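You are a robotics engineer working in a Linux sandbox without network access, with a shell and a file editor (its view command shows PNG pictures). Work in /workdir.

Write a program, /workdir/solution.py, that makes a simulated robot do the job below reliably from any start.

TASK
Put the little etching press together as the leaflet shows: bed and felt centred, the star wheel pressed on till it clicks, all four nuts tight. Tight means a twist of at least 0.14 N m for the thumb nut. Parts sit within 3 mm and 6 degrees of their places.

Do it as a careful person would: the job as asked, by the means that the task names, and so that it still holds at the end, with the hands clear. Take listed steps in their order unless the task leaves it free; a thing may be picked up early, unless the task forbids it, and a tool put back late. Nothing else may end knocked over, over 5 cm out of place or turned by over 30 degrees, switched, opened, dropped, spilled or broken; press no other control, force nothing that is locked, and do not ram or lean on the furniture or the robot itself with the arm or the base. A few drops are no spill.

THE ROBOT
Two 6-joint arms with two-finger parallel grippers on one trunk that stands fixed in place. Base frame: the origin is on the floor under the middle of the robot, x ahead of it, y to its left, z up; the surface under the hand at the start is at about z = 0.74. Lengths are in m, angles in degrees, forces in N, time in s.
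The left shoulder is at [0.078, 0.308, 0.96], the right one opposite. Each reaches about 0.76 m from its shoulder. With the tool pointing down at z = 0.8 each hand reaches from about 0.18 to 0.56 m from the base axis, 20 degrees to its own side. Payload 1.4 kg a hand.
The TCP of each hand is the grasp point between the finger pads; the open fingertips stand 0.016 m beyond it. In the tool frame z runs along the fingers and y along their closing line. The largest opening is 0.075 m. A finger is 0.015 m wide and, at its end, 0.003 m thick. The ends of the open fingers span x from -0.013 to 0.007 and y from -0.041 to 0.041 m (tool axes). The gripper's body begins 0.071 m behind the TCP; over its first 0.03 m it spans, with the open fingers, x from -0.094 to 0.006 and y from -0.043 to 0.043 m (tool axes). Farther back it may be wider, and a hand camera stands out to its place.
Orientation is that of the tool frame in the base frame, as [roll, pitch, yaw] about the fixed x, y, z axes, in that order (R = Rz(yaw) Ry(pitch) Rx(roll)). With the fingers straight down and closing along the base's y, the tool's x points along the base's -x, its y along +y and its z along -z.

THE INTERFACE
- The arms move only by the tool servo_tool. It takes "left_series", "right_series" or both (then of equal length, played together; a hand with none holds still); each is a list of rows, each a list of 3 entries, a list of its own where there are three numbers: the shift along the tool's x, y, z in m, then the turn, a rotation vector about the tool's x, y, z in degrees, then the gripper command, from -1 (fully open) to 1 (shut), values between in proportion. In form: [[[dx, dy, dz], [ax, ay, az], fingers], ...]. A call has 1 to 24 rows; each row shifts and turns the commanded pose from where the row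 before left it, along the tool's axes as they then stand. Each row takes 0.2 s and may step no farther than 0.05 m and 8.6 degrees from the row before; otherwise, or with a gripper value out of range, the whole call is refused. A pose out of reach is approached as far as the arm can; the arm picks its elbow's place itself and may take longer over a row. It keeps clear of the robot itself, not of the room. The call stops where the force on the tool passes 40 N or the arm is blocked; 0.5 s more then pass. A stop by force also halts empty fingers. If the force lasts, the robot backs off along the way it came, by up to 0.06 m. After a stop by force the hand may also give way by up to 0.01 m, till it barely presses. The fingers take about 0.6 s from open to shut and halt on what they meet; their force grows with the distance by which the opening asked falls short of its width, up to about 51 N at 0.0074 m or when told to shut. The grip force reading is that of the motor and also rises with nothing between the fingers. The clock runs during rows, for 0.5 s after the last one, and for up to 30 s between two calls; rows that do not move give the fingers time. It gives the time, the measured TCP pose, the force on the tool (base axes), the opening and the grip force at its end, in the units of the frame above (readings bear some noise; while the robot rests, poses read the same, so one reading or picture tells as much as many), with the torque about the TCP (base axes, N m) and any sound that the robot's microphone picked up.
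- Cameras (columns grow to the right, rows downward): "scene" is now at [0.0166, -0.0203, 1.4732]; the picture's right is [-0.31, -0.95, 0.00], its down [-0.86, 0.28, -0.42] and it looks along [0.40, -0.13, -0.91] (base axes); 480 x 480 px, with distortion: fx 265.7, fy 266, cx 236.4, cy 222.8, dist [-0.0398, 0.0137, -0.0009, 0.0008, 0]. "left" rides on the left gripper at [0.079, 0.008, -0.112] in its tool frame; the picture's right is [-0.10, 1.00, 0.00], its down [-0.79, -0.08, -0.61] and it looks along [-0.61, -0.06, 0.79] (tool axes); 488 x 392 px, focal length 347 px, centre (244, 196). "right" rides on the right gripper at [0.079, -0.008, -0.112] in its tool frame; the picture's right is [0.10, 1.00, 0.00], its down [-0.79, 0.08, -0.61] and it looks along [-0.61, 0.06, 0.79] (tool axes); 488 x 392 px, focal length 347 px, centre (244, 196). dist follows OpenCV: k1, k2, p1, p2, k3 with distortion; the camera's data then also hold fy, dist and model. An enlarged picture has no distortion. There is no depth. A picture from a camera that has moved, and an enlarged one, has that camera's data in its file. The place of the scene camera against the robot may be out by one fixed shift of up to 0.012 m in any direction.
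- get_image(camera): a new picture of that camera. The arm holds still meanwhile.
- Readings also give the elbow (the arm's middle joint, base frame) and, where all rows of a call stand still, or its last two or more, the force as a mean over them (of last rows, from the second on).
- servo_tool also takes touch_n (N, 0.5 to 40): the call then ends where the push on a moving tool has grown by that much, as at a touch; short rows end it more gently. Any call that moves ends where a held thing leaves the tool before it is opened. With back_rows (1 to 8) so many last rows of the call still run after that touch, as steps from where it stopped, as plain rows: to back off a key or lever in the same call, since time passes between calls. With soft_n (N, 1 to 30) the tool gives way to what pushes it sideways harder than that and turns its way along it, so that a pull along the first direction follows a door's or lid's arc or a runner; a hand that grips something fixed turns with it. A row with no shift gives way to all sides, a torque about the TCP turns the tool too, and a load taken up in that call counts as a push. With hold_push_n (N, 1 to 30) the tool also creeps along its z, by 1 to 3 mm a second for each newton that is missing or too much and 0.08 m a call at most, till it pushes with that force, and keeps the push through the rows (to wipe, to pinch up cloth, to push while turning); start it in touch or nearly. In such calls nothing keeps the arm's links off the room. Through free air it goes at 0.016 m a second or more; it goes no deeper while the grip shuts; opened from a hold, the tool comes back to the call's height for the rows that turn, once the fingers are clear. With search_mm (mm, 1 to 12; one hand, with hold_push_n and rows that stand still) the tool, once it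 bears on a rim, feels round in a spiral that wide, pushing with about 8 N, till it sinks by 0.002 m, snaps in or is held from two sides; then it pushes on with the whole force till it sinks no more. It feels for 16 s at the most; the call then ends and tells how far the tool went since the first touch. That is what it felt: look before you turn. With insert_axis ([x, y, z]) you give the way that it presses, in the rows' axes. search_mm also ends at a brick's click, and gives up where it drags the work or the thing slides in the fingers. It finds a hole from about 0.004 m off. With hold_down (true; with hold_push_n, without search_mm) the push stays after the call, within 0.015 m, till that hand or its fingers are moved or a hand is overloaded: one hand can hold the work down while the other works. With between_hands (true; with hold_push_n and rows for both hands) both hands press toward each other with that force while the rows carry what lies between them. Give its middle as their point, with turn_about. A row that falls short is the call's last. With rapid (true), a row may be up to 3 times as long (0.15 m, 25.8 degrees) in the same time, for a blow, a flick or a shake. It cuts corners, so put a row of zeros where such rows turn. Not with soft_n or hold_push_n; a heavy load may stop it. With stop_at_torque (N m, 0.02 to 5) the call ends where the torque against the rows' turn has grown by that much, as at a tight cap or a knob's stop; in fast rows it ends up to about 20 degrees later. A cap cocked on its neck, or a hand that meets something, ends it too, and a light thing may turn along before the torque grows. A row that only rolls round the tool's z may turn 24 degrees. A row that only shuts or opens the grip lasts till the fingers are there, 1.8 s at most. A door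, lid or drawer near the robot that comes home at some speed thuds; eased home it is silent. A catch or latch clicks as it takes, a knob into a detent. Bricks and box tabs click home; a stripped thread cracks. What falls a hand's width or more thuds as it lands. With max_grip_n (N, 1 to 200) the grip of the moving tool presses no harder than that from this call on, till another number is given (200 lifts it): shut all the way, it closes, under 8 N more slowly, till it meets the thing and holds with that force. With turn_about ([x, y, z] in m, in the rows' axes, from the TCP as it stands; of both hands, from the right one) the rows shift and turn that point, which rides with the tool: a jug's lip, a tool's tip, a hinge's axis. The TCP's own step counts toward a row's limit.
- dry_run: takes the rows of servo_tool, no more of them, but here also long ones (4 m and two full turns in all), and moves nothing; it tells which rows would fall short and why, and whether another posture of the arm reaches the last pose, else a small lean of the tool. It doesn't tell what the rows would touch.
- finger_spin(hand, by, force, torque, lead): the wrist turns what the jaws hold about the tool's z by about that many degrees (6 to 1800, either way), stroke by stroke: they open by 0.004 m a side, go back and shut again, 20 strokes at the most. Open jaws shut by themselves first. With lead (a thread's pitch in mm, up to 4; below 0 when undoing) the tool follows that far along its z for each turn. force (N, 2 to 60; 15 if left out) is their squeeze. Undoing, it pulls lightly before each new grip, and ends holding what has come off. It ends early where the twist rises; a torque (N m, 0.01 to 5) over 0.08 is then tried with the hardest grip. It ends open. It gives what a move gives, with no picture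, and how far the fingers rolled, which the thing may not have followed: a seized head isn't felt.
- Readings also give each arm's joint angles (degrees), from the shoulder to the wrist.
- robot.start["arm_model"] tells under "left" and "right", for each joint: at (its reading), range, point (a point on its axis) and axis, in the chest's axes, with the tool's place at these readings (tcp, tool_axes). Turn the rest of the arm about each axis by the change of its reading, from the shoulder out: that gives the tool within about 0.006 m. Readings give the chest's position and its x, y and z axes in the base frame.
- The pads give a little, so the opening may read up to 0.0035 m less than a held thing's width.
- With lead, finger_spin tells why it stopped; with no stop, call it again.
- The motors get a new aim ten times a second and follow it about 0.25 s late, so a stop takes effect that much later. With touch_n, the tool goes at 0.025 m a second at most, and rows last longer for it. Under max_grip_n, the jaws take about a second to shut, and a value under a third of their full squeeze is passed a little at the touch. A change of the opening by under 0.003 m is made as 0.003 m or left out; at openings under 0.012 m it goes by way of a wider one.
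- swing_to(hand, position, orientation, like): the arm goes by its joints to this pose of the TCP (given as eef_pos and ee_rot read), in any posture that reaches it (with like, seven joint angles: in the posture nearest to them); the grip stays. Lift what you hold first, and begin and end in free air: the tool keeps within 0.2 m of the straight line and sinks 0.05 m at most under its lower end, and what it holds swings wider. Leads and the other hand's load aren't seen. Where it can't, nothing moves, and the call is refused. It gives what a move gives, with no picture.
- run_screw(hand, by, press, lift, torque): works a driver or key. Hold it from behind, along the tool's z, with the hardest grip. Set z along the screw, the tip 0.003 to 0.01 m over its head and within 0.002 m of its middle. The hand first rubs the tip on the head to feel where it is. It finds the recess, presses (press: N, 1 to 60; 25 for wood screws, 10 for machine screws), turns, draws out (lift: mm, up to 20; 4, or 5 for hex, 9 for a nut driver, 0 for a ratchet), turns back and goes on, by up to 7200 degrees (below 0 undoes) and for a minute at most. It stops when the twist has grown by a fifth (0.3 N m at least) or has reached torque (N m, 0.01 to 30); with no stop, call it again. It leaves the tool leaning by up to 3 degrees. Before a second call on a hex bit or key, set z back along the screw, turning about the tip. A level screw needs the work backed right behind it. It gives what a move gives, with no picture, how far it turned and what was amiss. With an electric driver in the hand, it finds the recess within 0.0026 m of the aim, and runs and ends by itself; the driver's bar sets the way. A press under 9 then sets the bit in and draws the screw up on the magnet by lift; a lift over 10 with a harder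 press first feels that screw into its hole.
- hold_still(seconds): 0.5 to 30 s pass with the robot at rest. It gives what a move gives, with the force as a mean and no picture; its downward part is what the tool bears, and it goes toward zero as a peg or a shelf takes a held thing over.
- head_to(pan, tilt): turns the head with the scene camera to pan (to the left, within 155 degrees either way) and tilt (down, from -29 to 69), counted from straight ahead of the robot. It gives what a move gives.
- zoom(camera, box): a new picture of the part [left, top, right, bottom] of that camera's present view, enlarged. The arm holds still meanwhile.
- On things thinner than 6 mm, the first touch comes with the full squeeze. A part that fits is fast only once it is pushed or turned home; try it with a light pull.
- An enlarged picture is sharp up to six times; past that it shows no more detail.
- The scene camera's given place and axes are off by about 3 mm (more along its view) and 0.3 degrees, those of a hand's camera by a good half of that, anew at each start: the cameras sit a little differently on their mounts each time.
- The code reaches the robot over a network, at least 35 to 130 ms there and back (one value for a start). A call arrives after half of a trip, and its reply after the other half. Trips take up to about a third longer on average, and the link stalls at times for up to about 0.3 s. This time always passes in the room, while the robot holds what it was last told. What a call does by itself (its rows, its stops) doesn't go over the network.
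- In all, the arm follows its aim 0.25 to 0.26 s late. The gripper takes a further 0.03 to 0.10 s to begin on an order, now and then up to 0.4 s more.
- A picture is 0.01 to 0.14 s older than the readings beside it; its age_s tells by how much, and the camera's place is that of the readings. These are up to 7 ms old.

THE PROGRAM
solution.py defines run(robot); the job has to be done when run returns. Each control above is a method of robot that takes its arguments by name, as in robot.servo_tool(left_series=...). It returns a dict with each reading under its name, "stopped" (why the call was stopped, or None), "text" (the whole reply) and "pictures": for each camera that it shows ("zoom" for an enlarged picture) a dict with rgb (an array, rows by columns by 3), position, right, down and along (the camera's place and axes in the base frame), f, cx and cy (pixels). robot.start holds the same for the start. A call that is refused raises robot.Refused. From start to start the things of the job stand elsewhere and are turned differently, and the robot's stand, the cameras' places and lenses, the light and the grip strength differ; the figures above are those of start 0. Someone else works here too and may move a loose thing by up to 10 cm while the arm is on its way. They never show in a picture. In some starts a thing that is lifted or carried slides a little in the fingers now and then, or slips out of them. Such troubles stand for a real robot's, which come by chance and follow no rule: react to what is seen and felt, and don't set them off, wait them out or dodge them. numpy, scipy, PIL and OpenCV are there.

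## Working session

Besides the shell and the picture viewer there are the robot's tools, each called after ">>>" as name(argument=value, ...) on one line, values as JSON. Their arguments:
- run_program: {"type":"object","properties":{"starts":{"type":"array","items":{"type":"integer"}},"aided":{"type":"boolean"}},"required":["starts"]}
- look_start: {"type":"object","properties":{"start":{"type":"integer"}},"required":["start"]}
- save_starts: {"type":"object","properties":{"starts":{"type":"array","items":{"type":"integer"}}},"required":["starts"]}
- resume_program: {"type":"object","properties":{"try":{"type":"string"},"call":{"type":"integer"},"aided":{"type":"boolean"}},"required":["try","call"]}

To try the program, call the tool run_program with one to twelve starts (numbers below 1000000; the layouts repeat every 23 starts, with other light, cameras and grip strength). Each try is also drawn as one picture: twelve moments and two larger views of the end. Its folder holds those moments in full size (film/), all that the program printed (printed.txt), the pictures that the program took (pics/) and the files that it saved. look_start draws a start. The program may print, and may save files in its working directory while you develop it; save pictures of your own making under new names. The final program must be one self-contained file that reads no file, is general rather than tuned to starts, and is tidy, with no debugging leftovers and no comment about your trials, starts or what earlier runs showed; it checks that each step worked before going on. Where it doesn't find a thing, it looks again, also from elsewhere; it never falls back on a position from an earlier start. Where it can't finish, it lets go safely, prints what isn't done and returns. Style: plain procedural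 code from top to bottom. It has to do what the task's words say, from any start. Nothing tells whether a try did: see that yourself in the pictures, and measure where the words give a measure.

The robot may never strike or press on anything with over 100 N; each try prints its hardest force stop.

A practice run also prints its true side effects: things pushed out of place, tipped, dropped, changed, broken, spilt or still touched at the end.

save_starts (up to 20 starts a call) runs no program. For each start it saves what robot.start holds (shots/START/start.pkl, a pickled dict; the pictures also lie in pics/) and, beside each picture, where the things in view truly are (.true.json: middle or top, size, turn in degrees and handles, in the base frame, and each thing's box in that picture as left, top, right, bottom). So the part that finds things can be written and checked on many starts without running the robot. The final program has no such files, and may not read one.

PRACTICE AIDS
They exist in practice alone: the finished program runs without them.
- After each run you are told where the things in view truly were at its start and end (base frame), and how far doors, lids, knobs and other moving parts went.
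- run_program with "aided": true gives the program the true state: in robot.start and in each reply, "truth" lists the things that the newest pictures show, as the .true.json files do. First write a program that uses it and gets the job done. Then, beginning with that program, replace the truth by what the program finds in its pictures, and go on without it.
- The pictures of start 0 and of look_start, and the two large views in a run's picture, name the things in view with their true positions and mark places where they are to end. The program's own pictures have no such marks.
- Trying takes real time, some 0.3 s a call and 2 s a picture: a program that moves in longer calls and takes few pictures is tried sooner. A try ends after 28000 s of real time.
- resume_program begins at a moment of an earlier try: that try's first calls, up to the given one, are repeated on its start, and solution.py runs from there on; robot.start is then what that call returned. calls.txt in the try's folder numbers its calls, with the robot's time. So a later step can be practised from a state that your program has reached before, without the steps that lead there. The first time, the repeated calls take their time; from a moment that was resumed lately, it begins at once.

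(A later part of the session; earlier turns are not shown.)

```bash
cd /workdir && cat src/70*.py src/72*.py
```

```text
# ---------------------------------------------------------------- choosing grasps

# How far out from its seat a part first meets the press, and how far out it may be let go.
ENTRY = dict(cheek=139, guide=13, drive=85, bed=55, felt=45, top=40, block=19, bridge=18, nut=8, wheel=13)
DROPS = dict(drive=(0, 18, 22, 26, 30, 34, 38), top=(5, 8), felt=(0, 2, 4), bed=(0, 2), block=(0, 3, 6), guide=(0, 3, 6), nut=(6.5,))
SKEWS = np.array([(0, 0), (8, 0), (-8, 0), (0, 8), (0, -8), (7, 7), (7, -7), (-7, 7), (-7, -7), (16, 0), (-16, 0)])


def sites(kind):
    """Where a part may be pinched, but for its symmetries: the middle, the closing line, the width and a cost."""
    if kind == 'base':
        return [([78, y * s, z], axis, width, 0) for s in SIGNS for z in (48, 56)
                for y, axis, width in ((35, Y, 9.8), (35, X, 17), (39, X, 17))]
    if kind == 'cheek':
        return [([22.75, 0, z], X, 32.5, 0) for z in (104, 98)] + [([18, 0, z], Y, 16, 2) for z in (100, 60)]
    if kind in ROLLERS:
        return [([0, y, 0], X, 14 if kind == 'guide' else 30, abs(y) / 10)
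                for y in dict(guide=(0, 8, 19), top=(0, 8), drive=(0, 8, -8))[kind]]
    if kind == 'wheel':
        return [([0, 0, z], unit([1, 1, 0]), 22, abs(z - 26) / 3) for z in (28, 26)]
    if kind in LAYERS:
        half = SHAPES[kind].high
        return [([x, 0, 0], Y, 2 * half[1], x / 30) for x in (0, 50, 56, 62, 75, 88) if x < half[0] - 7]
    if kind == 'bridge':
        return [([x, 0, z], Y, 16, x / 8 + z / 2) for x in (0, 12) for z in (0, 2)] + [([0, y, 0], Z, 10, 1) for y in (0, 4)]
    if kind == 'block':
        return [([x, 0, z], Y, 23, x / 4 + abs(z - 6) / 6) for x in (0, 4) for z in (9, 5, 0)] + \
            [([0, y, z], X, 20, 2) for y in (0, 9) for z in (10, 5, 0)] + [([0, 0, 0], Z, 28, 1)]
    return [([0, 0, z], turn(Z, 15)[:3, 0], 23.2, abs(z - 2) / 3) for z in (2, 4)]


@functools.cache
def grasps(kind):
    """The poses of the tool in a part's frame with which it can be held, with their depths, widths and costs."""
    found = []
    for centre, axis, width, cost in sites(kind):
        a = across(axis)[0]
        around = frame(np.array(centre, float), a, axis, np.cross(a, axis)) @ turn(Y, np.arange(0, 360, 10))
        around = np.concatenate([around, around @ turn(Z, 180)])
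        around = around[around[:, 2, 2] < 0] if kind in ROLLERS else around
        for depth, shallowness in ((15, 6), (12, 1.2), (8, 0), (2, 0.2)):
            tools = around @ shift([0.4 * (16 - depth) - 1, 0, -depth])
            if kind in LAYERS and depth == 15:
                # By the very tips, these can be taken off a bare top even with a leaning tool.
                up = -np.sign(tools[:, 2, 2])
                lowest = (fingertips(tools, width)[..., 2] * up).min(0)
                tools = shift((up * (1.4 - SHAPES[kind].high[2] - lowest).clip(0))[:, None] * Z) @ tools
            free = apart(gripper_shape(round(width + 6)), tools, SHAPES[kind], np.eye(4), 3) > 1.8
            found += [(tool, depth, width, cost + shallowness) for tool in tools[free]]
    return Record(**dict(zip(('poses', 'depths', 'widths', 'costs'), map(np.array, zip(*found)))))


def symmetries(kind, fine=False):
    """All turns of a part that leave it as it is; with fine, all after which it sits in its seat just as well."""
    if kind in ROLLERS:
        spins = turn(Y, np.arange(0, 360, 10))
        return spins if kind == 'drive' else np.concatenate([spins, turn(Z, 180) @ spins])
    if kind == 'nut' or kind == 'wheel' and fine:
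        return turn(Z, np.arange(0, 360, 15 if fine else 30))
    return twins(kind, np.eye(4), None)


def way_out(kind):
    """The direction in which a part comes off the press, in the base's frame."""
    return -Y if kind == 'wheel' else Z


def reach_cost(arm, tools, moves=()):
    """A cost for tool poses (infinite if they are out of reach) that also have to be reached after the moves."""
    lean = angle_between(tools[..., :3, 2], -Z)
    margin = np.zeros(lean.shape)
    near = lean < 80
    for move in [0 * Z, *moves]:
        if near.any():
            now = leeway(arm, shift(np.broadcast_to(move, lean.shape + (3,))[near]) @ tools[near])
            margin[near] = np.where(margin[near] > 0, np.minimum(margin[near], now), now)
            near = margin > 2
    cost = 0.03 * (16 - margin).clip(0) ** 2 + 0.4 * (7 - margin).clip(0) ** 2 + (lean / 35) ** 2
    return np.where(near, cost, np.inf)


def room_cost(tools, widths, things, moves):
    """A cost for how near the open gripper comes to things at these poses and after the moves."""
    cost = np.zeros(len(tools))
    for width in np.unique(widths.round()):
        some = np.flatnonzero(widths.round() == width)
        shape = gripper_shape(int(min(width + 7, WIDEST)))
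        room = clearance(shape, tools[some], things, 7)
        for move in moves:
            free = room > 1
            room[free] = np.minimum(room[free], clearance(shape, shift(move) @ tools[some[free]], things, 7))
        cost[some] = np.where(room > 1, 0.25 * (7 - room) ** 2, np.inf)
    return cost


def fingertips(tools, widths):
    """The corners of the open fingers' ends."""
    return np.stack([spot(tools, [x, 0, 16]) + s * (np.asarray(widths)[..., None] / 2 + 5) * tools[..., :3, 1]
                     for x in (-5, 7) for s in SIGNS])


def ground_cost(tools, widths):
    """A cost for how near the gripper comes to the ground, and its fingertips to where they have met something unseen."""
    tips = fingertips(tools, widths)
    floor = ground(tips)
    bulges = tools[..., 2, :] @ np.array([[x, s * y, z, 1] for x, y, z in BULGES for s in SIGNS]).T
    room = np.minimum((tips[..., 2] - floor).min(0), bulges.min(-1) - floor.min(0))
    bumps = sum(3 * np.exp(-(norm(tips - bump) / 9) ** 2).sum(0) for bump in world.bumps)
    return np.where(room > 0.8, 0.25 * (7 - room).clip(0) ** 2 + bumps, np.inf)


def cheapest(costs, count):
    """The indices of so many of the least finite costs."""
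    order = np.argsort(costs, axis=None, kind='stable')[:count]
    return order[np.isfinite(costs.flat[order])]


def picks(arm, part, T, costs, enough=12, ignored=()):
    """The best ways to take a part that lies at T, with these costs for its grasps; skewed ones if need be."""
    options, things, found = grasps(part.kind), obstacles(arm, [part, *ignored]), []
    T = max(T, grounded(part.shape, T), key=lambda pose: pose[2, 3]) if part.on is None else T
    usable = np.flatnonzero(np.isfinite(costs))
    pivots = shift(options.depths[usable, None] * Z)
    for skews in (SKEWS[:1], SKEWS[1:] if part.kind not in ROLLERS + ('base', 'cheek') else SKEWS[:0]):
        if not len(usable) or not len(skews) or found and min(pick.own for pick in found) < 9:
            break
        square = symmetries(part.kind)[:, None] @ options.poses[usable]
        holds = square @ pivots @ turn(np.c_[skews[:, 0], 0 * skews[:, 0], skews[:, 1]])[:, None, None] @ inverse(pivots)
        skew, _, which = np.indices(holds.shape[:3]).reshape(3, -1)
        holds, square = holds.reshape(-1, 4, 4), np.broadcast_to(square, holds.shape).reshape(-1, 4, 4)
        widths = options.widths[usable[which]] + norm(skews[skew]) / 2
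        own = reach_cost(arm, T @ holds, [30 * Z]) + norm(skews[skew]) / 3
        own[options.depths[usable[which]] + widths / 2 * np.sin(np.abs(skews[skew, 0]) * RAD) > 15.5] = np.inf
        rough = own + costs[usable[which]] + ground_cost(T @ holds, widths)
        count = len(found)
        for batch in np.array_split(cheapest(rough, 1200), 12):
            room = room_cost(T @ holds[batch], widths[batch], things, [15 * Z, 35 * Z])
            for i, extra in zip(batch, room):
                if extra < np.inf and apart(gripper_shape(round(widths[i] + 6)), shift(np.arange(0, 91, 6)[:, None] * Z)
                                            @ T @ holds[i], part.shape, T, 3).min() > 0.8:
                    found.append(Record(cost=own[i] + costs[usable[which[i]]] + extra, own=own[i] + extra, arm=arm,
                                        index=usable[which[i]], hold=holds[i], square=square[i], span=widths[i],
                                        width=options.widths[usable[which[i]]]))
            if len(found) >= count + enough:
                break
    return sorted(found, key=lambda pick: pick.cost)


def entry_cost(kind, tools, widths, things, out):
    """The costs of the room that the gripper has on its way to these poses at a seat, and the heights to let go at."""
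    costs, drops = np.full(len(tools), np.inf), np.zeros(len(tools))
    todo = np.arange(len(tools))
    for drop in DROPS.get(kind, [0]):
        moves = [(ENTRY[kind] + 15 - drop) * share * out for share in (0.3, 0.65, 1)]
        cost = room_cost(shift(drop * out) @ tools[todo], widths[todo], things, moves) + drop / 3
        better = cost < costs[todo]
        costs[todo[better]], drops[todo[better]] = cost[better], drop
        todo = todo[costs[todo] > drop / 3 + 2]
    return costs, drops


@functools.cache
def ways(kind, number):
    """The poses of the tool in the base's frame that bring a part to a seat, with their grasps and costs."""
    B, options = shift((TABLE + FEET) * Z), grasps(kind)
    order = list(SEATS)
    things = [(SHAPES['base'], B), (make_shape([box(-400, 400, -400, 400, 0, BOARD + 6)], 400), shift(TABLE * Z))]
    things += [(SWEPT_WHEEL if other_kind == 'wheel' else SHAPES[other_kind], B @ seat)
               for other_kind in order[:order.index(kind) + 1] for i, seat in enumerate(SEATS[other_kind])
               if (other_kind, i) != (kind, number)]
    tools = (SEATS[kind][number] @ symmetries(kind, True))[:, None] @ options.poses
    steep = tools[..., 2, 2] < -dict(nut=0.76, wheel=0.4).get(kind, 0.55)
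    tools, index = tools[steep], np.nonzero(steep)[1]
    costs = entry_cost(kind, B @ tools, options.widths[index], things, way_out(kind))[0]
    good = np.isfinite(costs)
    return Record(tools=tools[good], index=index[good], costs=costs[good])


def about_rod(tools, angle):
    """Poses of the tool at a nut, in the base's frame, turned clockwise about the nut's rod."""
    rods = shift(np.sign(spot(tools)) * [*RODS[0], 0])
    return rods @ turn(Z, -np.asarray(angle)) @ inverse(rods) @ tools


def push_lead(arm, u, B):
    """By how many degrees for each newton the joints' aims have to lead, to push the wheel along its shaft."""
    hub, way = spot(B, spot(SEATS['wheel'][0])), B[..., :3, 1]
    torques = [(np.cross(hub - spot(T), way) * (T[..., :3, :3] @ axis)).sum(-1) for T, axis in zip(links(arm, u), JOINT_AXES)]
    return np.stack(torques, -1) / 1000 / STIFFNESS


def work_cost(arm, kind, B, tools, stroke=60):
    """A cost for reaching these poses of the tool at a seat, with the base at B, and for pushing or turning there."""
    out = (B[..., :3, :3] @ way_out(kind)) * (ENTRY[kind] + 20)
    if kind == 'nut':
        return sum(reach_cost(arm, B @ about_rod(tools, stroke * share), [out]) for share in (0, 0.5, 1))
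    costs = reach_cost(arm, B @ tools, [out])
    near = np.isfinite(costs)
    if kind == 'wheel' and near.any():
        u = solve(arm, (B @ tools)[near])
        lead = 32 * push_lead(arm, u, np.broadcast_to(B, near.shape + (4, 4))[near])
        costs[near] += (norm(lead) / 10) ** 2 + (3 - leeway(arm, forward(arm, u + lead))).clip(0)
        bracing = zip(np.moveaxis(brace_costs(other(arm), B), -1, 0), crowding(tools))
        costs += functools.reduce(np.minimum, (reach + crowd for reach, crowd in bracing), 35)
    return costs


def seat_costs(arm, kind, number, B):
    """For each grasp, the cost of taking a part to a seat with it."""
    way, costs = ways(kind, number), np.full(len(grasps(kind).costs), np.inf)
    np.minimum.at(costs, way.index, way.costs + work_cost(arm, kind, B, way.tools))
    return costs + grasps(kind).costs


def seat_plan(arm, part, number, hold, width):
    """The best turn in its seat for a part that is held so, and the height to let go at; or None."""
    B, seats = where(world.base), SEATS[part.kind][number] @ symmetries(part.kind, True)
    costs = work_cost(arm, part.kind, B, seats @ hold)
    near = cheapest(costs, 40)
    room, drops = entry_cost(part.kind, B @ seats[near] @ hold, np.full(len(near), width), obstacles(arm, [part]),
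                             B[:3, :3] @ way_out(part.kind))
    for i in cheapest(costs[near] + room, 1):
        return Record(number=number, seat=seats[near[i]], drop=drops[i], cost=costs[near[i]] + room[i])


def direct_picks(part, number, T):
    """The ways to take a part from the pose T straight to a seat, the best first."""
    found = [pick for arm in world.arms for pick in picks(arm, part, T, seat_costs(arm, part.kind, number, where(world.base)))]
    return sorted(found, key=lambda pick: pick.cost)


@functools.cache
def braces():
    """The poses of the tool, in the base's frame, whose shut fingers hold the press down by a cheek; and their costs."""
    B = shift((TABLE + FEET) * Z)
    x, y, against, aside, heading = np.array(list(itertools.product(
        (-15.5, 15.5), (-38, 38), (-15, 0, 15, 30), (-25, -12, 0, 12, 25), range(0, 360, 45)))).T
    tools = (shift(np.c_[x, y, 124 + 0 * x]) @ turn(X, -against) @ turn(Y, aside) @ pointing(heading)
             @ shift([-1, 0, -16]))
    things = [(SHAPES['base'], B)] + [(SHAPES['cheek'], B @ seat) for seat in SEATS['cheek']]
    costs = room_cost(B @ shift(8 * Z) @ tools, np.full(len(tools), -7), things, [20 * Z, 45 * Z]) / 2
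    costs += (against / 25) ** 2 + (aside / 17) ** 2 + 2 * (against < 0)
    return Record(tools=tools[costs < 6], costs=costs[costs < 6])


def crowding(tools):
    """For each brace and each of these poses of the hand at the wheel, a cost for how near the two hands come."""
    centres, radii = np.array([[90, 0, -128], [-40, 0, -80], [-44, 0, -170], [0, 0, -25]]), np.array([32, 60, 50, 28])
    ways_across = apply(braces().tools, centres)[:, None, :, None] - apply(tools, centres)[:, None]
    return (25 - (norm(ways_across) - radii - radii[:, None]).min((2, 3))).clip(0) ** 2 / 60


def brace_costs(arm, B):
    """For each brace, the cost of reaching it with the base at B."""
    return reach_cost(arm, B[..., None, :, :] @ braces().tools, [40 * Z]) + braces().costs


# ---------------------------------------------------------------- choosing where the base stands and where to put things down

def stands_safely(poses, margin):
    return inside_table(apply(poses, np.array([[x, y, 0] for x in (98, -98) for y in (46, -46)]))).min(-1) > margin


def base_room(poses, things, wheel):
    """The clearance of the base at these poses, with its wheel if asked, from the things."""
    room = np.full(len(poses), 20.0)
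    for shape, T in things:
        room = np.minimum(room, apart(FOOTPRINTS[wheel], poses, shape, T, 20))
    return room


def stances():
    """Poses for the base on the bare table: for each heading and side, the nearest that is safe and two behind it."""
    centre, fixed = spot(where(world.base)), [(body.shape, body.T) for body in world.boards + world.fixtures]
    found = []
    for yaw in range(0, 360, 15):
        for y in np.arange(-180, 181, 20) + centre[1].round(-1):
            row = shift([[x, y, TABLE + FEET] for x in range(260, 620, 6)]) @ turn(Z, yaw)
            found += list(row[stands_safely(row, 7)][:11:5])
    found = np.array(found)
    return found[base_room(found, fixed, False) > 8]


def stance_costs(kind, number, poses):
    """The cost of bringing a loose part of a kind to a seat, for each of these poses of the base."""
    options, way = grasps(kind), ways(kind, number)
    best = np.full(len(poses), np.inf)
    for arm in world.arms:
        lying_at = [where(part) for part in parts_of(kind) if part.found and not part.seated]
        takes = [reach_cost(arm, (T @ symmetries(kind))[:, None] @ options.poses, [30 * Z]).min(0) for T in lying_at]
        regrasp = dict(cheek=25, wheel=32, drive=16, top=14).get(kind, 8)
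        # There is seldom room to pass a long part from one hand to the other.
        regrasp += 60 * any(kind in LAYERS and arm.side * spot(T)[1] < 0 for T in lying_at)
        costs = way.costs + (options.costs + np.mean(np.minimum(takes or [np.zeros(len(options.costs))], regrasp), axis=0))[way.index]
        order = cheapest(costs, len(costs))
        some = order[np.unique((way.tools[order, :3, :3] * 3).round().reshape(-1, 9), axis=0, return_index=True)[1]]
        best = np.minimum(best, (costs[some] + work_cost(arm, kind, poses[:, None], way.tools[some])).min(1))
    if list(SEATS).index(kind) >= list(SEATS).index('wheel'):
        best[base_room(poses, [(body.shape, body.T) for body in world.boards + world.fixtures], True) < 6] = np.inf
    return best.clip(max=200) + (45 - inside_table(spot(poses, spot(SEATS[kind][number]))).clip(max=45)) / 20


def mounted():
    return [part for part in world.parts if part.seated]


def open_seats(kind):
    return [number for number in range(len(SEATS[kind])) if number not in [part.number for part in parts_of(kind) if part.seated]]


@functools.cache
def handles():
    """The grasps on the posts of the bare base: their poses, widths, costs and corners (0 to 3)."""
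    options, B = grasps('base'), shift((TABLE + FEET) * Z)
    steep = np.flatnonzero((options.poses[:, 2, 2] < -0.45) & (options.costs < 1))
    poses = (symmetries('base')[:, None] @ options.poses[steep]).reshape(-1, 4, 4)
    widths, costs = np.tile(options.widths[steep], 2), np.tile(options.costs[steep], 2)
    costs = costs + room_cost(B @ poses, widths, [(SHAPES['base'], B)], [15 * Z, 35 * Z, 70 * Z])
    good = costs < 8
    return Record(poses=poses[good], widths=widths[good], costs=costs[good], corners=(poses[good, :2, 3] > 0) @ [2, 1])


def yaw_of(T):
    return np.arctan2(T[..., 1, 0], T[..., 0, 0]) / RAD


def carry_costs(poses):
    """For each two of these poses of the base, the cost of carrying it between them by two opposite posts."""
    options = handles()
    left, right = (reach_cost(arm, poses[:, None] @ options.poses, [25 * Z]) + options.costs for arm in world.arms)

    def at_both(costs):
        return np.array([np.maximum(costs, row).min(1, initial=np.inf) for row in costs])

    reach = np.min([at_both(left[:, options.corners == k]) + at_both(right[:, options.corners == 3 - k]) for k in range(4)], axis=0)
    turned = np.abs((yaw_of(poses)[:, None] - yaw_of(poses) + 180) % 360 - 180)
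    return np.where(turned < 106, 14 + reach / 2 + turned / 40 + norm(spot(poses)[:, None] - spot(poses)) / 100, np.inf)


def job_costs(poses):
    """The cost of the whole job for each of these poses of the base."""
    return sum(stance_costs(kind, number, poses) for kind in SEATS for number in range(len(SEATS[kind])))


def better_stances(places, costs, gain):
    """Poses to carry the base to next, on its way to the best of the places; none unless that gains so much."""
    here = flat(where(world.base))[None]
    poses, costs = np.concatenate([here, places]), np.r_[job_costs(here), costs]
    hops = carry_costs(poses)
    hops[0], hops[:, 0] = hops[0].clip(max=45), np.inf
    to_go = (shortest_path(hops) + costs).min(1)
    better = cheapest(hops[0] + to_go, 12)
    return poses[better[to_go[better] < to_go[0]]] if to_go[0] + gain < costs[0] else []


# Small parts are turned upright in stages; let go with these tilts and spins, they still fall upright.
TILTS = dict(nut=[(28, 15)], block=[(15, 0), (12, 90)], bridge=[(46, 0)])


def fallen(part, poses):
    """The poses in which a part comes to rest when it is let go at these."""
    tilt = swing(poses[..., :3, 2] * np.sign(poses[..., 2:3, 2]), Z)
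    tilt *= norm(tilt)[..., None] < 55
    return grounded(part.shape, nudge(poses, np.concatenate([0 * tilt, tilt], axis=-1)))


def free_places(part, shunned):
    """Poses in which a part can be put down on open, level ground, clear of the shunned shapes too."""
    things = [(body.shape, where(body)) for body in world.parts + world.fixtures if body is not part and body.found]
    things += shunned + world.racks
    spots = np.array(list(itertools.product(range(240, 600, 12), range(-620, 621, 12), [TABLE + BOARD + 3])), float)
    reach = np.min([norm((spots - SHOULDER * [1, side, 1])[:, :2]) for side in SIGNS], axis=0)
    spots = spots[(reach > 230) & (reach < 500) & (inside_table(spots) > 40)]
    room = np.min([gap(shape, apply(inverse(T), spots), 90) for shape, T in things], axis=0)
    ways_to_lie = RESTS[part.kind] + TILTS[part.kind] if part.kind in TILTS else [(0, 0)]
    turns = np.concatenate([turn(Z, np.arange(0, 360, 30)) @ turn(X, tilt) @ turn(Z, spin) for tilt, spin in ways_to_lie])
    turns = turns @ shift(-(part.shape.low + part.shape.high) / 2)
    found, spacing = [], np.full(len(spots), np.inf)
    for i in np.argsort(-room.clip(max=70) - inside_table(spots).clip(max=70) / 3):
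        if room[i] > 30 and spacing[i] > 40 and len(found) < 40:
            poses = grounded(part.shape, shift(spots[i]) @ turns)
            rim = apply(poses, part.shape.corners * 1.1 + 4 * np.sign(part.shape.corners))
            level = (np.ptp(ground(rim), axis=1) == 0) & (inside_table(rim).min(1) > 15)
            if level.any():
                poses = poses[level]
                found.append(poses[np.min([apart(part.shape, poses, shape, T, 20) for shape, T in things], axis=0) > 16])
                spacing = np.minimum(spacing, norm(spots - spots[i]))
    return np.concatenate(found + [np.zeros((0, 4, 4))])


def lying_costs(arm, kind, places, index):
    """The costs of reaching the grasps with these indices on a part at each of the places."""
    options, rows = grasps(kind), []
    holds = symmetries(kind)[:, None] @ options.poses[index]
    for some in np.array_split(places, len(places) * holds.size // 2000000 + 1):
        tools = some[:, None, None] @ holds
        steep = tools[..., 2, 2] < -0.25
        costs = np.full(steep.shape, np.inf)
        costs[steep] = ground_cost(tools[steep], np.broadcast_to(options.widths[index], steep.shape)[steep])
        costs[costs < np.inf] += reach_cost(arm, tools[costs < np.inf], [30 * Z])
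        rows.append(costs.min(1))
    return np.concatenate(rows)


def onward_costs(part, places, B):
    """The cost of getting a part that is let go at each of the places to a seat, with the base at B."""
    lies = fallen(part, places)
    best = 40 + angle_between(lies[:, :3, 2], Z) / 5 * (part.kind not in ROLLERS)
    for arm in world.arms:
        costs = np.min([seat_costs(arm, part.kind, number, B) for number in open_seats(part.kind)], axis=0)
        depths = grasps(part.kind).depths
        index = np.concatenate([cheapest(np.where(depths == depth, costs, np.inf), 12) for depth in np.unique(depths)])
        if len(index):
            best = np.minimum(best, (costs[index] + lying_costs(arm, part.kind, lies, index)).min(1))
    return best + 3 * (angle_between(lies[:, :3, 2], places[:, :3, 2]) > 5)


def place_plan(arm, part, hold, width, places, onward):
    """The best of the places to put down a part that is held so (with a cost); or None."""
    poses = (places[:, None] @ symmetries(part.kind)).reshape(-1, 4, 4)
    costs = np.repeat(onward, len(poses) // len(places)) + reach_cost(arm, poses @ hold, [30 * Z])
    tools = shift(2 * Z) @ poses @ hold
    near = cheapest(costs + ground_cost(tools, width), 60)
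    total = costs[near] + room_cost(tools[near], np.full(len(near), width), obstacles(arm, [part]), [30 * Z])
    for i in cheapest(total, 1):
        return Record(T=poses[near[i]], cost=total[i])


def detour_picks(part, places, onward):
    """The ways to take a part to one of the places, the best first.

    Where the part would lie on its side or head, the onward cost is lowered to that of turning it further from there.
    """
    options, T = grasps(part.kind), where(part)
    near = np.min([reach_cost(arm, (T @ symmetries(part.kind))[:, None] @ options.poses).min(0) for arm in world.arms], axis=0)
    index = cheapest(np.minimum(near, 30) + options.costs, 8000 // len(symmetries(part.kind)))
    chance = world.dice.random(len(places))
    awkward = places[:, 2, 2] < 0.5
    some = np.r_[cheapest(np.where(awkward, np.inf, onward + 8 * chance), 200), cheapest(np.where(awkward, chance, np.inf), 150)]
    tables = np.array([lying_costs(arm, part.kind, places[some], index) for arm in world.arms])
    for _ in range(3):
        after = (tables + onward[some, None]).min(1) + options.costs[index]
        further = 12 + (tables + after[:, None]).min((0, 2))
        onward[some] = np.where(awkward[some], np.minimum(onward[some], further), onward[some])
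    costs = np.full((2, len(options.costs)), np.inf)
    costs[:, index] = after
    return sorted([pick for arm, row in zip(world.arms, costs) for pick in picks(arm, part, T, row)], key=lambda pick: pick.cost)
```

```bash
cd /workdir && cat src/75*.py
```

```text
# ---------------------------------------------------------------- taking and letting go

SQUEEZE = dict(felt=6, nut=25)


def lifted(T, height):
    return shift(height * Z) @ T


def use(arm):
    """Get the other arm out of the way."""
    if not other(arm).load:
        park(other(arm))


def hover_above(arm, tool, opening, least=20):
    """The lowest pose so far over a pose of the tool that it, and what it holds, keeps well clear of everything."""
    heights = np.arange(0, 186, 5)
    poses, things = lifted(tool, heights[:, None]), obstacles(arm)
    room = clearance(gripper_shape(round(opening)), poses, things, 12)
    if arm.load:
        room = np.minimum(room, clearance(arm.load.shape, poses @ arm.load.T, things, 12))
    margins = leeway(arm, poses)
    in_reach = np.minimum.accumulate(margins) > min(1, margins[0] - 1)
    return poses[np.where(in_reach, room + 10 * heights.clip(max=least), -np.inf).argmax()]


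def opening_for(arm, tool, width):
    """How wide to open at a pose of the tool, so as to be about as far from the part as from what is next to it."""
    openings = np.minimum(width + np.array([6, 8, 11, 14, 18]), WIDEST).round().astype(int)
    things = obstacles(arm)
    rooms = [min(apart(gripper_shape(w), tool[None], shape, T, 9)[0] for shape, T in things) for w in openings]
    return openings[np.argmax(rooms)]


def note_bump(pick):
    """Remember where the fingertips were when a grasp failed."""
    world.bumps += list(fingertips(pick.arm.tool, pick.span).reshape(2, 2, 3).mean(0))


def reach_for(part, pick):
    """Bring the open fingers round a part; False if it is not where it was expected."""
    arm, planned = pick.arm, where(part)

    def target():
        return (where(part) if part is world.base else nearest_twin(part.kind, where(part), planned)) @ pick.hold

    use(arm)
    opening = opening_for(arm, target(), pick.span)
    set_fingers(arm, opening)
    travel(arm, hover_above(arm, target(), opening))
    if part is not world.base:
        loosen(part, six((2, 1), (1, 2)))
    if not look(arm.camera, [part]):
        part.found = part.seated
        search(zoom(arm.camera, np.zeros(2), arm.camera.size), [part], 0.66)
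        world.phantoms.append(spot(planned))
        return False
    if not alike(part.kind, where(part), planned, 14, 12) or leeway(arm, target()) < 0:
        return False
    poses = shift(np.arange(8, spot(arm.tool)[2] - spot(target())[2] + 9, 2.)[:, None] * Z) @ target()
    room = clearance(gripper_shape(round(pick.width - 4)), poses, [(part.shape, where(part))], 5)
    over = 8 + 2 * (np.flatnonzero(room < 4).max(initial=-1) + 1)
    run_up = plan_run_up(arm, target(), Z)
    slide(arm, lifted(target(), over + 14))
    arrive(arm, lifted(target(), over + 4), run_up)
    look(arm.camera, [part])
    for _ in range(3):
        if arrive(arm, lifted(target(), over - 2), run_up) < 1:
            break
    if feel_toward(arm, target(), 3):
        note_bump(pick)
        slide(arm, lifted(arm.tool, over))
        loosen(part, six((3, 1), (2, 5)))
        return False
    steer(arm, target(), 1.8, 1)
    pick.closing = (target() @ inverse(pick.hold) @ pick.square)[:3, 1]
    pick.middle = spot(target() @ inverse(pick.hold) @ pick.square, PINCH)
    return True


def grip(part, pick):
    """Take hold of a part; False if that did not work."""
    arm = pick.arm
    if not reach_for(part, pick):
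        return False
    opening = arm.opening
    set_fingers(arm, 0, max_grip_n=SQUEEZE.get(part.kind, 200))
    if not -7 < arm.opening - pick.width < 3:
        note_bump(pick)
        set_fingers(arm, opening)
        slide(arm, hover_above(arm, arm.tool, opening))
        loosen(part, six((5, 1), (3, 10)))
        return False
    attach(part, arm)
    arm.load, arm.width, arm.gripped = part, pick.width, arm.opening
    if part is not world.base:
        middle = spot(inverse(arm.tool), pick.middle)
        part.T = shift(middle * [1, 0, 1]) @ turn(swing(arm.tool[:3, :3].T @ pick.closing, Y)) @ shift(-middle) @ part.T
    loosen(part, np.array([0.8, 1.2, 0.8, 2, 2, 2]))
    return True


def let_go(arm, onto, spare=8):
    """Open the fingers a little; the part stays on the base or (None) in the room."""
    relax(arm)
    part, arm.load = arm.load, None
    attach(part, onto)
    loosen(part, six(1.5, 2))
    set_fingers(arm, min(arm.width + spare, WIDEST))


def withdraw(arm):
    """Take a hand up until it is well clear; empty fingers first go back along themselves where that is freer."""
    steps = np.arange(3, 31, 3)[:, None]
    up, back = (room_along(arm, solve(arm, shift(steps * way) @ arm.tool), 3, False).min() for way in (Z, -arm.tool[:3, 2]))
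    if back > up + 1 and not arm.load:
        slide(arm, arm.tool @ shift(-25 * Z), 8)
    slide(arm, hover_above(arm, arm.tool, arm.opening, 30), 6 if arm.load else 8)


def take(part, pick):
    """Grip a part, lift it and see how it sits in the fingers; False if that did not work."""
    if not grip(part, pick):
        return False
    part.source = where(part)
    withdraw(pick.arm)
    unsettle(pick.arm)
    look(pick.arm.camera, [part])
    return True


def put_down(arm, T):
    """Set the load down on the table or a board, at about the pose T."""
    part = arm.load
    travel(arm, lifted(T, 25) @ inverse(part.T))
    look(arm.camera, [part])
    T = nearest_twin(part.kind, T, where(part))
    slide(arm, lifted(T, 8) @ inverse(part.T))
    feel_toward(arm, lifted(T, -4) @ inverse(part.T), 2)
    let_go(arm, None)
    withdraw(arm)
    rest = lying(part.kind, fallen(part, where(part)))[0]
    racked = part.kind in RACKED and spot(where(part))[2] > spot(rest)[2] + 5 and over_board(rest)
    restart(part, where(part) if racked else rest, six((4, 2 if racked else 0.5), (2, 6)))
    part.found = bool(look(arm.camera, [part]))


def shunned_by_base():
    """The room round the base, as shapes and poses, in which nothing is to be put down."""
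    return [(make_shape([box(-135, 135, -125, 85, 0, 150)], 50), where(world.base))]


def set_aside(part, shunned, B, most=np.inf):
    """Try to move a loose part to a free place from which it can best be taken to the base at B.

    False if there is no way to do so that costs less than most.
    """
    places = free_places(part, shunned)
    if not len(places):
        return False
    onward = onward_costs(part, places, B)
    best = Record(cost=most, pick=None)
    for pick in detour_picks(part, places, onward)[:16]:
        plan = place_plan(pick.arm, part, pick.square, pick.width, places, onward) if pick.cost < best.cost - 3 else None
        if plan and max(pick.cost, pick.own + plan.cost) < best.cost:
            best = Record(cost=max(pick.cost, pick.own + plan.cost), pick=pick)
    if best.pick and take(part, best.pick):
        put_away(best.pick.arm, places, onward)
    return bool(best.pick)


def put_away(arm, places, onward):
    """Put the load down at the best of the places, or else where it came from."""
    plan = place_plan(arm, arm.load, inverse(arm.load.T), arm.width, places, onward)
    put_down(arm, plan.T if plan else arm.load.source)


def stow(arm):
    """Put the load down where it can best be taken up again."""
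    places = free_places(arm.load, shunned_by_base())
    if not len(places):
        return put_down(arm, arm.load.source)
    put_away(arm, places, onward_costs(arm.load, places, where(world.base)))


def loose_parts():
    return [part for part in world.parts[1:] if part.found and part.on is None]


def take_costs(part, places):
    """The cost of reaching a part at each of the places, whatever lies around it."""
    index = np.arange(len(grasps(part.kind).costs))
    return np.min([lying_costs(arm, part.kind, places, index).min(1) for arm in world.arms], axis=0)


def descent(opening, tools):
    """The gripper's shape, and its poses on the way down to these."""
    return gripper_shape(round(opening)), np.concatenate([lifted(tools, height) for height in (0, 15, 35)])


def open_picks(part):
    """Ways to take a part if no other loose ones lay around, each with the room that it needs."""
    T, costs = where(part), grasps(part.kind).costs
    return [Record(cost=pick.cost, room=[descent(pick.span + 7, T @ pick.hold[None])])
            for arm in world.arms for pick in picks(arm, part, T, costs, 60, loose_parts())]


def hooks(part):
    """Ways to swing an end of a long, flat part nearer with the shut fingers behind it, each with the room that it needs."""
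    T, half, found = where(part), part.shape.high, []
    up = np.sign(T[2, 2])
    depth = min(6.5, spot(T)[2] + half[2] - ground(spot(T)[None])[0] - 1.5)
    finger_room = make_shape([box(-22, 22, -half[1] - 14, half[1] + 14, -half[2], half[2])], 20)
    for end, side, angle in itertools.product(SIGNS, SIGNS, (27, 36, 45)):
        pivot = shift(-0.55 * end * half[0] * X)
        swings = pivot @ turn(Z, -end * side * np.linspace(0, angle, angle // 2)) @ inverse(pivot)
        likely = T @ swings[-3:-2]
        nearer = spot(T)[0] - spot(likely[0])[0]
        if nearer <= 0:
            continue
        cost = min(onward_costs(part, likely, where(world.base))[0], 20 + take_costs(part, likely)[0]) + angle / 8 - nearer / 20
        room = [(part.shape, T @ swings[::-3]), (finger_room, T @ swings[-1:] @ shift(end * (half[0] - 22) * X))]
        for arm, lean, roll in itertools.product(world.arms, range(10, 51, 10), (0, 90, -90)):
            tip = [end * (half[0] - 14), side * (half[1] + 2.5 + depth * np.tan(lean * RAD)), up * (half[2] - depth)]
            tools = swings @ shift(tip) @ turn(X, 90 - 90 * up) @ pointing(90 * side * up, lean)
            tools = tools @ shift([-3 if roll else -7, 0, -16]) @ turn(Z, roll)
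            reach = reach_cost(arm, T @ tools, [25 * Z]).max()
            if reach < np.inf and clearance(gripper_shape(0), T @ tools[::2], obstacles(arm, loose_parts())).min() > 1:
                found.append(Record(arm=arm, tools=tools, swing=swings[-1], room=room + [descent(0, T @ tools[::4])],
                                    cost=cost + reach + lean / 20 + 4 * bool(roll)))
    return found


def draw_nearer(part, hook):
    """Swing a flat part that is out of reach toward the robot, unless it is not where it was expected."""
    arm, planned = hook.arm, where(part)
    use(arm)
    set_fingers(arm, 0, max_grip_n=15)
    travel(arm, lifted(planned @ hook.tools[0], 25))
    for height in (14, 8):
        loosen(part, six((2, 1), (1, 2)))
        part.found = bool(look(arm.camera, [part]))
        if not part.found or not alike(part.kind, where(part), planned, 14, 12):
            return
        T = nearest_twin(part.kind, where(part), planned)
        steer(arm, lifted(T @ hook.tools[0], height))
    feel_toward(arm, T @ hook.tools[0], 3)
    follow(arm, T @ hook.tools[1:], touch_n=14)
    withdraw(arm)
    restart(part, T @ hook.swing, six(10, 10))
    part.found = False


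def lying_in(room):
    """The loose parts that lie in a room, which is given as shapes with their poses."""
    return [part for part in loose_parts() if any(apart(shape, poses, part.shape, where(part), 5).min() < 3 for shape, poses in room)]


def work_free(part, shunned, B, waiting):
    """Set a part aside, or draw it nearer, or do so to one that hinders this and is not waiting; False if nothing works."""
    far = part.kind in RAISED and take_costs(part, where(part)[None])[0] > 4
    if set_aside(part, shunned, B, 55 if far else np.inf):
        return True
    plans, tried = hooks(part) if far else open_picks(part), list(waiting)
    for plan in plans:
        plan.hinderers = [neighbour for neighbour in lying_in(plan.room) if neighbour is not part]
        plan.cost += sum(30 if neighbour in waiting else 10 for neighbour in plan.hinderers)
    plans.sort(key=lambda plan: plan.cost)
    for plan in plans:
        if far and not plan.hinderers:
            draw_nearer(part, plan)
            return True
        for neighbour in plan.hinderers:
            if neighbour not in tried and len(waiting) < 2:
                tried.append(neighbour)
                if work_free(neighbour, shunned + [(shape, T) for shape, poses in plan.room for T in poses], B, waiting + [part]):
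                    return True
    if far and set_aside(part, shunned, B):
        return True
    if far and plans:
        draw_nearer(part, plans[0])
    return far and bool(plans)


def get_at(part, shunned, B):
    """Do the next thing toward setting a part aside; if there is none, have it looked for anew."""
    if not work_free(part, shunned, B, []):
        part.found = False
        if part.doubtful:
            world.phantoms.append(spot(where(part)))
        raise Trouble(f'no way to take the {part.kind}')
```

```bash
cd /workdir && cat src/85*.py src/90*.py
```

```text
# ---------------------------------------------------------------- bringing parts to their seats

def true_seat(kind, seat):
    """A seat, shifted sideways as far as the parts that form it are seen to be off their own places."""
    offsets = []
    for host in mounted():
        if (kind, host.kind) == ('felt', 'bed'):
            return shift((spot(host.T) - spot(host.T).clip(-1, 1)) * X) @ seat
        if (kind, host.kind) == ('wheel', 'drive'):
            offsets.append(spot(host.T, -70 * Y) - spot(SEATS['drive'][0], -70 * Y))
        elif kind in ('drive', 'top', 'block') and host.kind == 'cheek' and spot(host.T)[1] * spot(seat)[1] > -500:
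            offsets.append(spot(host.T, 112 * Z) - spot(SEATS['cheek'][host.number], 112 * Z))
    return shift(np.mean(offsets or [0 * Z], axis=0).clip(-1.5, 1.5) * (way_out(kind) == 0)) @ seat


def seat_miss(part, seat):
    """The step from where a part is to its seat, in the base's axes."""
    T, seat = inverse(where(world.base)) @ where(part), true_seat(part.kind, seat)
    miss = between(nearest_twin(part.kind, T, seat), seat)
    if part.kind in ROLLERS + ('nut', 'wheel'):
        miss[5 if part.kind == 'nut' else 4] = 0
    return miss


def height_over(part, seat):
    return -seat_miss(part, seat)[:3] @ way_out(part.kind)


def off_line(part, seat):
    """How far a part is to the side of the line along which it goes to its seat."""
    return norm(np.cross(seat_miss(part, seat)[:3], way_out(part.kind)))


def over_seat(arm, seat, height):
    """The pose of the tool that holds its load so far out from a seat."""
    kind = arm.load.kind
    return where(world.base) @ shift(height * way_out(kind)) @ true_seat(kind, seat) @ inverse(arm.load.T)


def measure(part, seat, cameras):
    """Look at a part, its seat and the press around that; say whether the part was seen."""
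    points = np.concatenate([apply(T, part.shape.corners) for T in (where(part), where(world.base) @ seat)])
    kinds = ('cheek', 'drive', 'bridge') + LAYERS * (part.kind in LAYERS)
    near = [neighbour for neighbour in mounted() if neighbour is not part and neighbour.kind in kinds]
    seen = [body for camera in cameras for body in look(camera, [world.base] + near + [part], points, 25)]
    if world.base not in seen and world.base.last.amount > 60 and follow_base(surroundings([where(world.base)])):
        raise Trouble('the base has been moved')
    return part in seen


def best_view(arm, part):
    """A free pose of the tool from which its camera sees most of a part."""
    points, views = apply(where(part), part.shape.probes), []
    for aside, pitch in itertools.product((0, -45, 45), (-20, 5, 30)):
        try:
            tool = vantage(arm, points.mean(0), 200 + part.shape.radius, aside, pitch)
        except Trouble:
            continue
        seen = in_sight(points, spot(tool @ arm.camera.T), [(shape, T, 0.5) for shape, T in obstacles(arm, [part])])
        views.append((seen.mean() - norm(spot(tool) - points.mean(0)) / 2000, tool))
    return max(views, key=lambda view: view[0])[1] if views else None


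def second_look(arm, part, seat):
    """Have an empty hand look at a part and its seat from the side; say whether the part was seen."""
    tool = best_view(arm, part)
    if tool is None:
        return False
    travel(arm, tool)
    seen = measure(part, seat, [arm.camera])
    park(arm)
    return seen


def line_up(arm, seat, aside, height):
    """Bring the load, by sight, to so far out from a seat that is moved by aside."""
    part = arm.load
    run_up = plan_run_up(arm, arm.tool, where(world.base)[:3, :3] @ way_out(part.kind))
    arrive(arm, over_seat(arm, aside @ seat, height + 6), run_up)
    measure(part, seat, [arm.camera, world.scene])
    for attempt in range(5):
        arrive(arm, over_seat(arm, aside @ seat, height), run_up)
        if not attempt:
            measure(part, seat, [arm.camera, world.scene])
        if off_line(part, aside @ seat) < 0.6 + 0.15 * attempt and abs(height_over(part, seat) - height) < 2.5:
            return


def push_in(arm, push, **options):
    """Push the load toward its seat with a force."""
    axis = arm.tool[:3, :3].T @ where(world.base)[:3, :3] @ -way_out(arm.load.kind)
    return servo([(arm, [arm.aim] * 10)], hold_push_n=push, insert_axis=axis.tolist(), **options)


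def after_contact(arm, seat):
    """See how far out from its seat the load is, now that it may have been pushed about."""
    unsettle(arm)
    loosen(arm.load, six(0.3, 0.5))
    measure(arm.load, seat, [arm.camera, world.scene])
    return height_over(arm.load, seat)


def slanted(seat, side, over, share=1.0):
    """The move that lowers the end of a roller on one side (1, -1 or 0 for neither) and shifts it so far to that side."""
    return shift(spot(seat) + over * side * Y) @ turn(X, -6 * share * side) @ shift(-spot(seat))


def tuck_poses(arm, plan, aside, side):
    """The way of a roller into its narrow gap: low end first, then against that side so that the high end clears."""
    stages = [(-1.3, -4.5, 1), (4, -4.5, 1), (3.5, -8, 0.85), (1.5, -12, 0.3), (0, -15, 0)]
    return [over_seat(arm, aside @ slanted(plan.seat, side, over, share) @ plan.seat, max(ENTRY[arm.load.kind] + height, plan.drop))
            for over, height, share in stages]


def low_sides(arm, plan):
    """The sides on which the end of a roller can go in first, the better one first."""
    def room(side):
        tools = np.array(tuck_poses(arm, plan, np.eye(4), side))
        return min(leeway(arm, tools).min(), leeway(arm, lifted(tools[0], 18)), room_along(arm, solve(arm, tools), 9, False).min())

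    return sorted((side for side in SIGNS if room(side) > 1.5), key=room, reverse=True) or [0]


def enter(arm, plan, aside, side):
    """Line the load up and bring it a short way into the press; False if it is caught there."""
    part, entry = arm.load, ENTRY[arm.load.kind]
    if part.kind not in ROLLERS:
        line_up(arm, plan.seat, aside, entry + 3.5)
        return not feel_toward(arm, over_seat(arm, aside @ plan.seat, max(entry - 13, plan.drop or -2.5)), 1.6)
    line_up(arm, plan.seat, aside @ slanted(plan.seat, side, -1.3), entry + 6)
    creep(arm, tuck_poses(arm, plan, aside, side))
    return after_contact(arm, plan.seat) < max(entry - 9, plan.drop + 1.5) and abs(seat_miss(part, plan.seat)[3]) < 4.5


def lower(arm, plan, aside, side, searching):
    """Move the load on until it is near enough to its seat to be let go; False if it gets stuck."""
    kind, end = arm.load.kind, plan.drop or -2.5
    stuck = not enter(arm, plan, aside, side)
    if stuck and kind in ROLLERS:
        return False
    if not stuck and ENTRY[kind] - 13 > end:
        stuck = feel_toward(arm, over_seat(arm, plan.seat, end), 5, 14)
    reached = np.inf
    while (height := after_contact(arm, plan.seat)) > plan.drop + (2 if stuck else 3.5):
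        if height > reached - 2:
            return False
        reached = height
        if stuck and (height > ENTRY[kind] - 5 or kind == 'block'):
            if not searching:
                return False
            push_in(arm, 8, search_mm=7)
        stuck = feel_toward(arm, over_seat(arm, plan.seat, end), 3, 14)
    return True


def lay_true(arm, plan):
    """Lift the bed or the felt a little and lay it down anew, until it is in the middle."""
    aside = np.zeros(3)
    for count in range(5):
        if off_line(arm.load, plan.seat) < 0.8 + 0.1 * count:
            return
        seat = shift(aside) @ plan.seat
        creep(arm, [lifted(arm.tool, 7), over_seat(arm, seat, plan.drop + 9), over_seat(arm, seat, plan.drop or -0.5)])
        after_contact(arm, plan.seat)
        aside += seat_miss(arm.load, plan.seat)[:3] * [0.7, 0.5, 0]


def insert(arm, plan):
    """Bring the load into its seat, after each failure a little to another side; return the plan that worked."""
    part, entry, out = arm.load, ENTRY[arm.load.kind], way_out(arm.load.kind)
    near, far = circle(0 * Z, out, 1.3, 5)[0][[0, 2, 4, 1, 3]], circle(0 * Z, out, 2.2, 6)[0][[0, 3, 1, 4, 2, 5]]
    unseen = 0
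    for attempt, aside in enumerate([0 * Z] * (1 + (part.kind in ROLLERS)) + [*near, 0 * Z, *far]):
        travel(arm, over_seat(arm, plan.seat, entry + 18))
        seen = measure(part, plan.seat, [arm.camera])
        if attempt in (1, 7) or not seen:
            seen |= second_look(other(arm), part, plan.seat)
        unseen = 0 if seen else unseen + 1
        if unseen > 1:
            raise Trouble(f'the {part.kind} is not seen in the fingers')
        sides = low_sides(arm, plan) if part.kind in ROLLERS else [0]
        searching = attempt >= dict(wheel=1, block=2).get(part.kind, 7)
        if lower(arm, plan, shift(aside), sides[attempt % len(sides)], searching):
            if part.kind != 'nut' or start_thread(arm, plan.number):
                return plan
        slide(arm, over_seat(arm, plan.seat, entry + 10), 5)
        unsettle(arm)
        plan = seat_plan(arm, part, plan.number, inverse(part.T), arm.width)
        if not plan:
            raise Trouble(f'the {part.kind} has turned too far in the fingers')
    raise Trouble(f'the {part.kind} does not go in')


def sits(part, number):
    """Whether a part is in a seat; a nut or the wheel may still have some way to go, and a roller has end play."""
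    seat = SEATS[part.kind][number]
    miss, height = seat_miss(part, seat), height_over(part, seat)
    deep = abs(height) < 2.5 or 0 < height < dict(nut=12, wheel=7).get(part.kind, 0)
    aside = norm(miss[:2] * [1, 0.6]) if part.kind in ROLLERS else off_line(part, seat)
    return deep and aside < 2.2 and norm(miss[3:]) < dict(bridge=9, nut=9, wheel=6).get(part.kind, 4)


def unseat(part):
    attach(part, None)
    part.seated, part.number, part.twist, part.tight = False, None, 0.0, False


def release(arm, plan):
    """Let go of a part at its seat and check that it sits there."""
    part = arm.load
    let_go(arm, world.base)
    withdraw(arm)
    seat = lifted(plan.seat, ENTRY['nut'] - 0.5) if part.kind == 'nut' else plan.seat
    for again in (False, True):
        restart(part, where(world.base) @ seat, six(1.5, 2), world.base)
        part.found = second_look(arm, part, seat) if again else measure(part, seat, [arm.camera, world.scene])
        if part.found and sits(part, plan.number):
            part.seated, part.number = True, plan.number
            return
    unseat(part)
    raise Trouble(f'the {part.kind} does not sit right')


def fetch(loose, number):
    """Take one of some loose parts such that it can go to a seat; return the arm and the plan, or None for now."""
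    options = [(pick, part) for part in loose for pick in direct_picks(part, number, where(part))[:6]]
    best = Record(cost=np.inf)
    for pick, part in sorted(options, key=lambda option: option[0].cost):
        plan = seat_plan(pick.arm, part, number, pick.square, pick.width) if pick.cost < best.cost - 2 else None
        if plan and max(pick.cost, pick.own + plan.cost) < best.cost:
            best = Record(cost=max(pick.cost, pick.own + plan.cost), pick=pick, part=part)
    if best.cost == np.inf:
        return get_at(loose[0], shunned_by_base(), where(world.base))
    if take(best.part, best.pick):
        plan = seat_plan(best.pick.arm, best.part, number, inverse(best.part.T), best.pick.width)
        return (best.pick.arm, plan) if plan else stow(best.pick.arm)


def advance(kind):
    """Do the next thing that brings a part of a kind nearer to its seat."""
    find_missing()
    loose = [part for part in loose_parts() if part.kind == kind]
    if not loose:
        for part in parts_of(kind):
            part.sought = False
        world.phantoms = []
        raise Trouble(f'a {kind} is not to be found')
    for part, number in itertools.product(loose, open_seats(kind)):
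        if sits(part, number):
            attach(part, world.base)
            part.seated, part.number = True, number
            return
    strays = blockers(where(world.base)[None], kind == 'wheel')
    if strays and strays[0].kind != kind:
        return get_at(strays[0], shunned_by_base(), where(world.base))
    number = open_seats(kind)[0]
    fetched = fetch(strays[:1] or loose, number)
    if fetched:
        arm, plan = fetched
        world.clicked &= kind != 'wheel'
        plan = insert(arm, plan)
        if kind in LAYERS:
            lay_true(arm, plan)
        if kind == 'wheel':
            press_home(arm, plan.seat)
        release(arm, plan)


def mount(kind):
    """Bring all parts of a kind to their seats."""
    for _ in range(5 * len(SEATS[kind]) + 5):
        if open_seats(kind):
            advance(kind)
    if open_seats(kind):
        raise Trouble(f'no headway with the {kind}')
    if kind == 'wheel' and not world.clicked:
        press_again(parts_of('wheel')[0])
        if not world.clicked:
            raise Trouble('the wheel does not click')


# ---------------------------------------------------------------- the job

def free_hands():
    """Put down what the hands hold, and take them out of the way."""
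    for arm in world.arms:
        if room_along(arm, true_joints(arm)[None])[0] < 12:
            withdraw(arm)
        if arm.load:
            stow(arm)
        park(arm)


def attempt(step, *arguments, tries=6):
    """Run a step, and after each trouble free the hands and run it again; False if it never gets through."""
    for count in range(tries):
        try:
            if count:
                free_hands()
            step(*arguments)
            return True
        except Exception as trouble:
            print('Trouble:', trouble)
    return False


def set_down(arm):
    """Lower a load that finds no better place until it bears on something, and leave it there."""
    feel_toward(arm, lifted(arm.tool, TABLE - apply(where(arm.load), arm.load.shape.corners)[:, 2].min()), 4)
    let_go(arm, None)
    withdraw(arm)


def undone():
    """What is not done, in words."""
    left = [f'a {kind} is not in its place' for kind in SEATS if open_seats(kind)]
    left += ['the wheel has not clicked'] * (not world.clicked)
    left += [f'the {kind} is not in the middle' for kind, off in zip(LAYERS, off_centre()) if norm(off) > 3]
    return left + ['a nut is not tight' for nut in parts_of('nut') if not nut.tight]


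def fasten():
    """Bring the nuts down in stages, so that the bridges stay level, and tighten each of them twice over."""
    for level in (3.0, 1.7, 0.4, None, None):
        for number in range(len(RODS)):
            attempt(screw, number, level)
        if level == 3.0:
            attempt(centre_bed, 1.6, tries=3)
    attempt(centre_bed, 2.4, tries=2)


def run(robot):
    wake(robot)
    list_parts()
    if attempt(get_ready, tries=3):
        attempt(place_base, tries=4)
        if all(attempt(mount, kind) for kind in SEATS):
            fasten()
    if not attempt(free_hands, tries=3):
        for arm in world.arms:
            if arm.load:
                attempt(set_down, arm, tries=1)
    print('Not done: ' + '; '.join(undone()) if undone() else 'The press is put together.')
```

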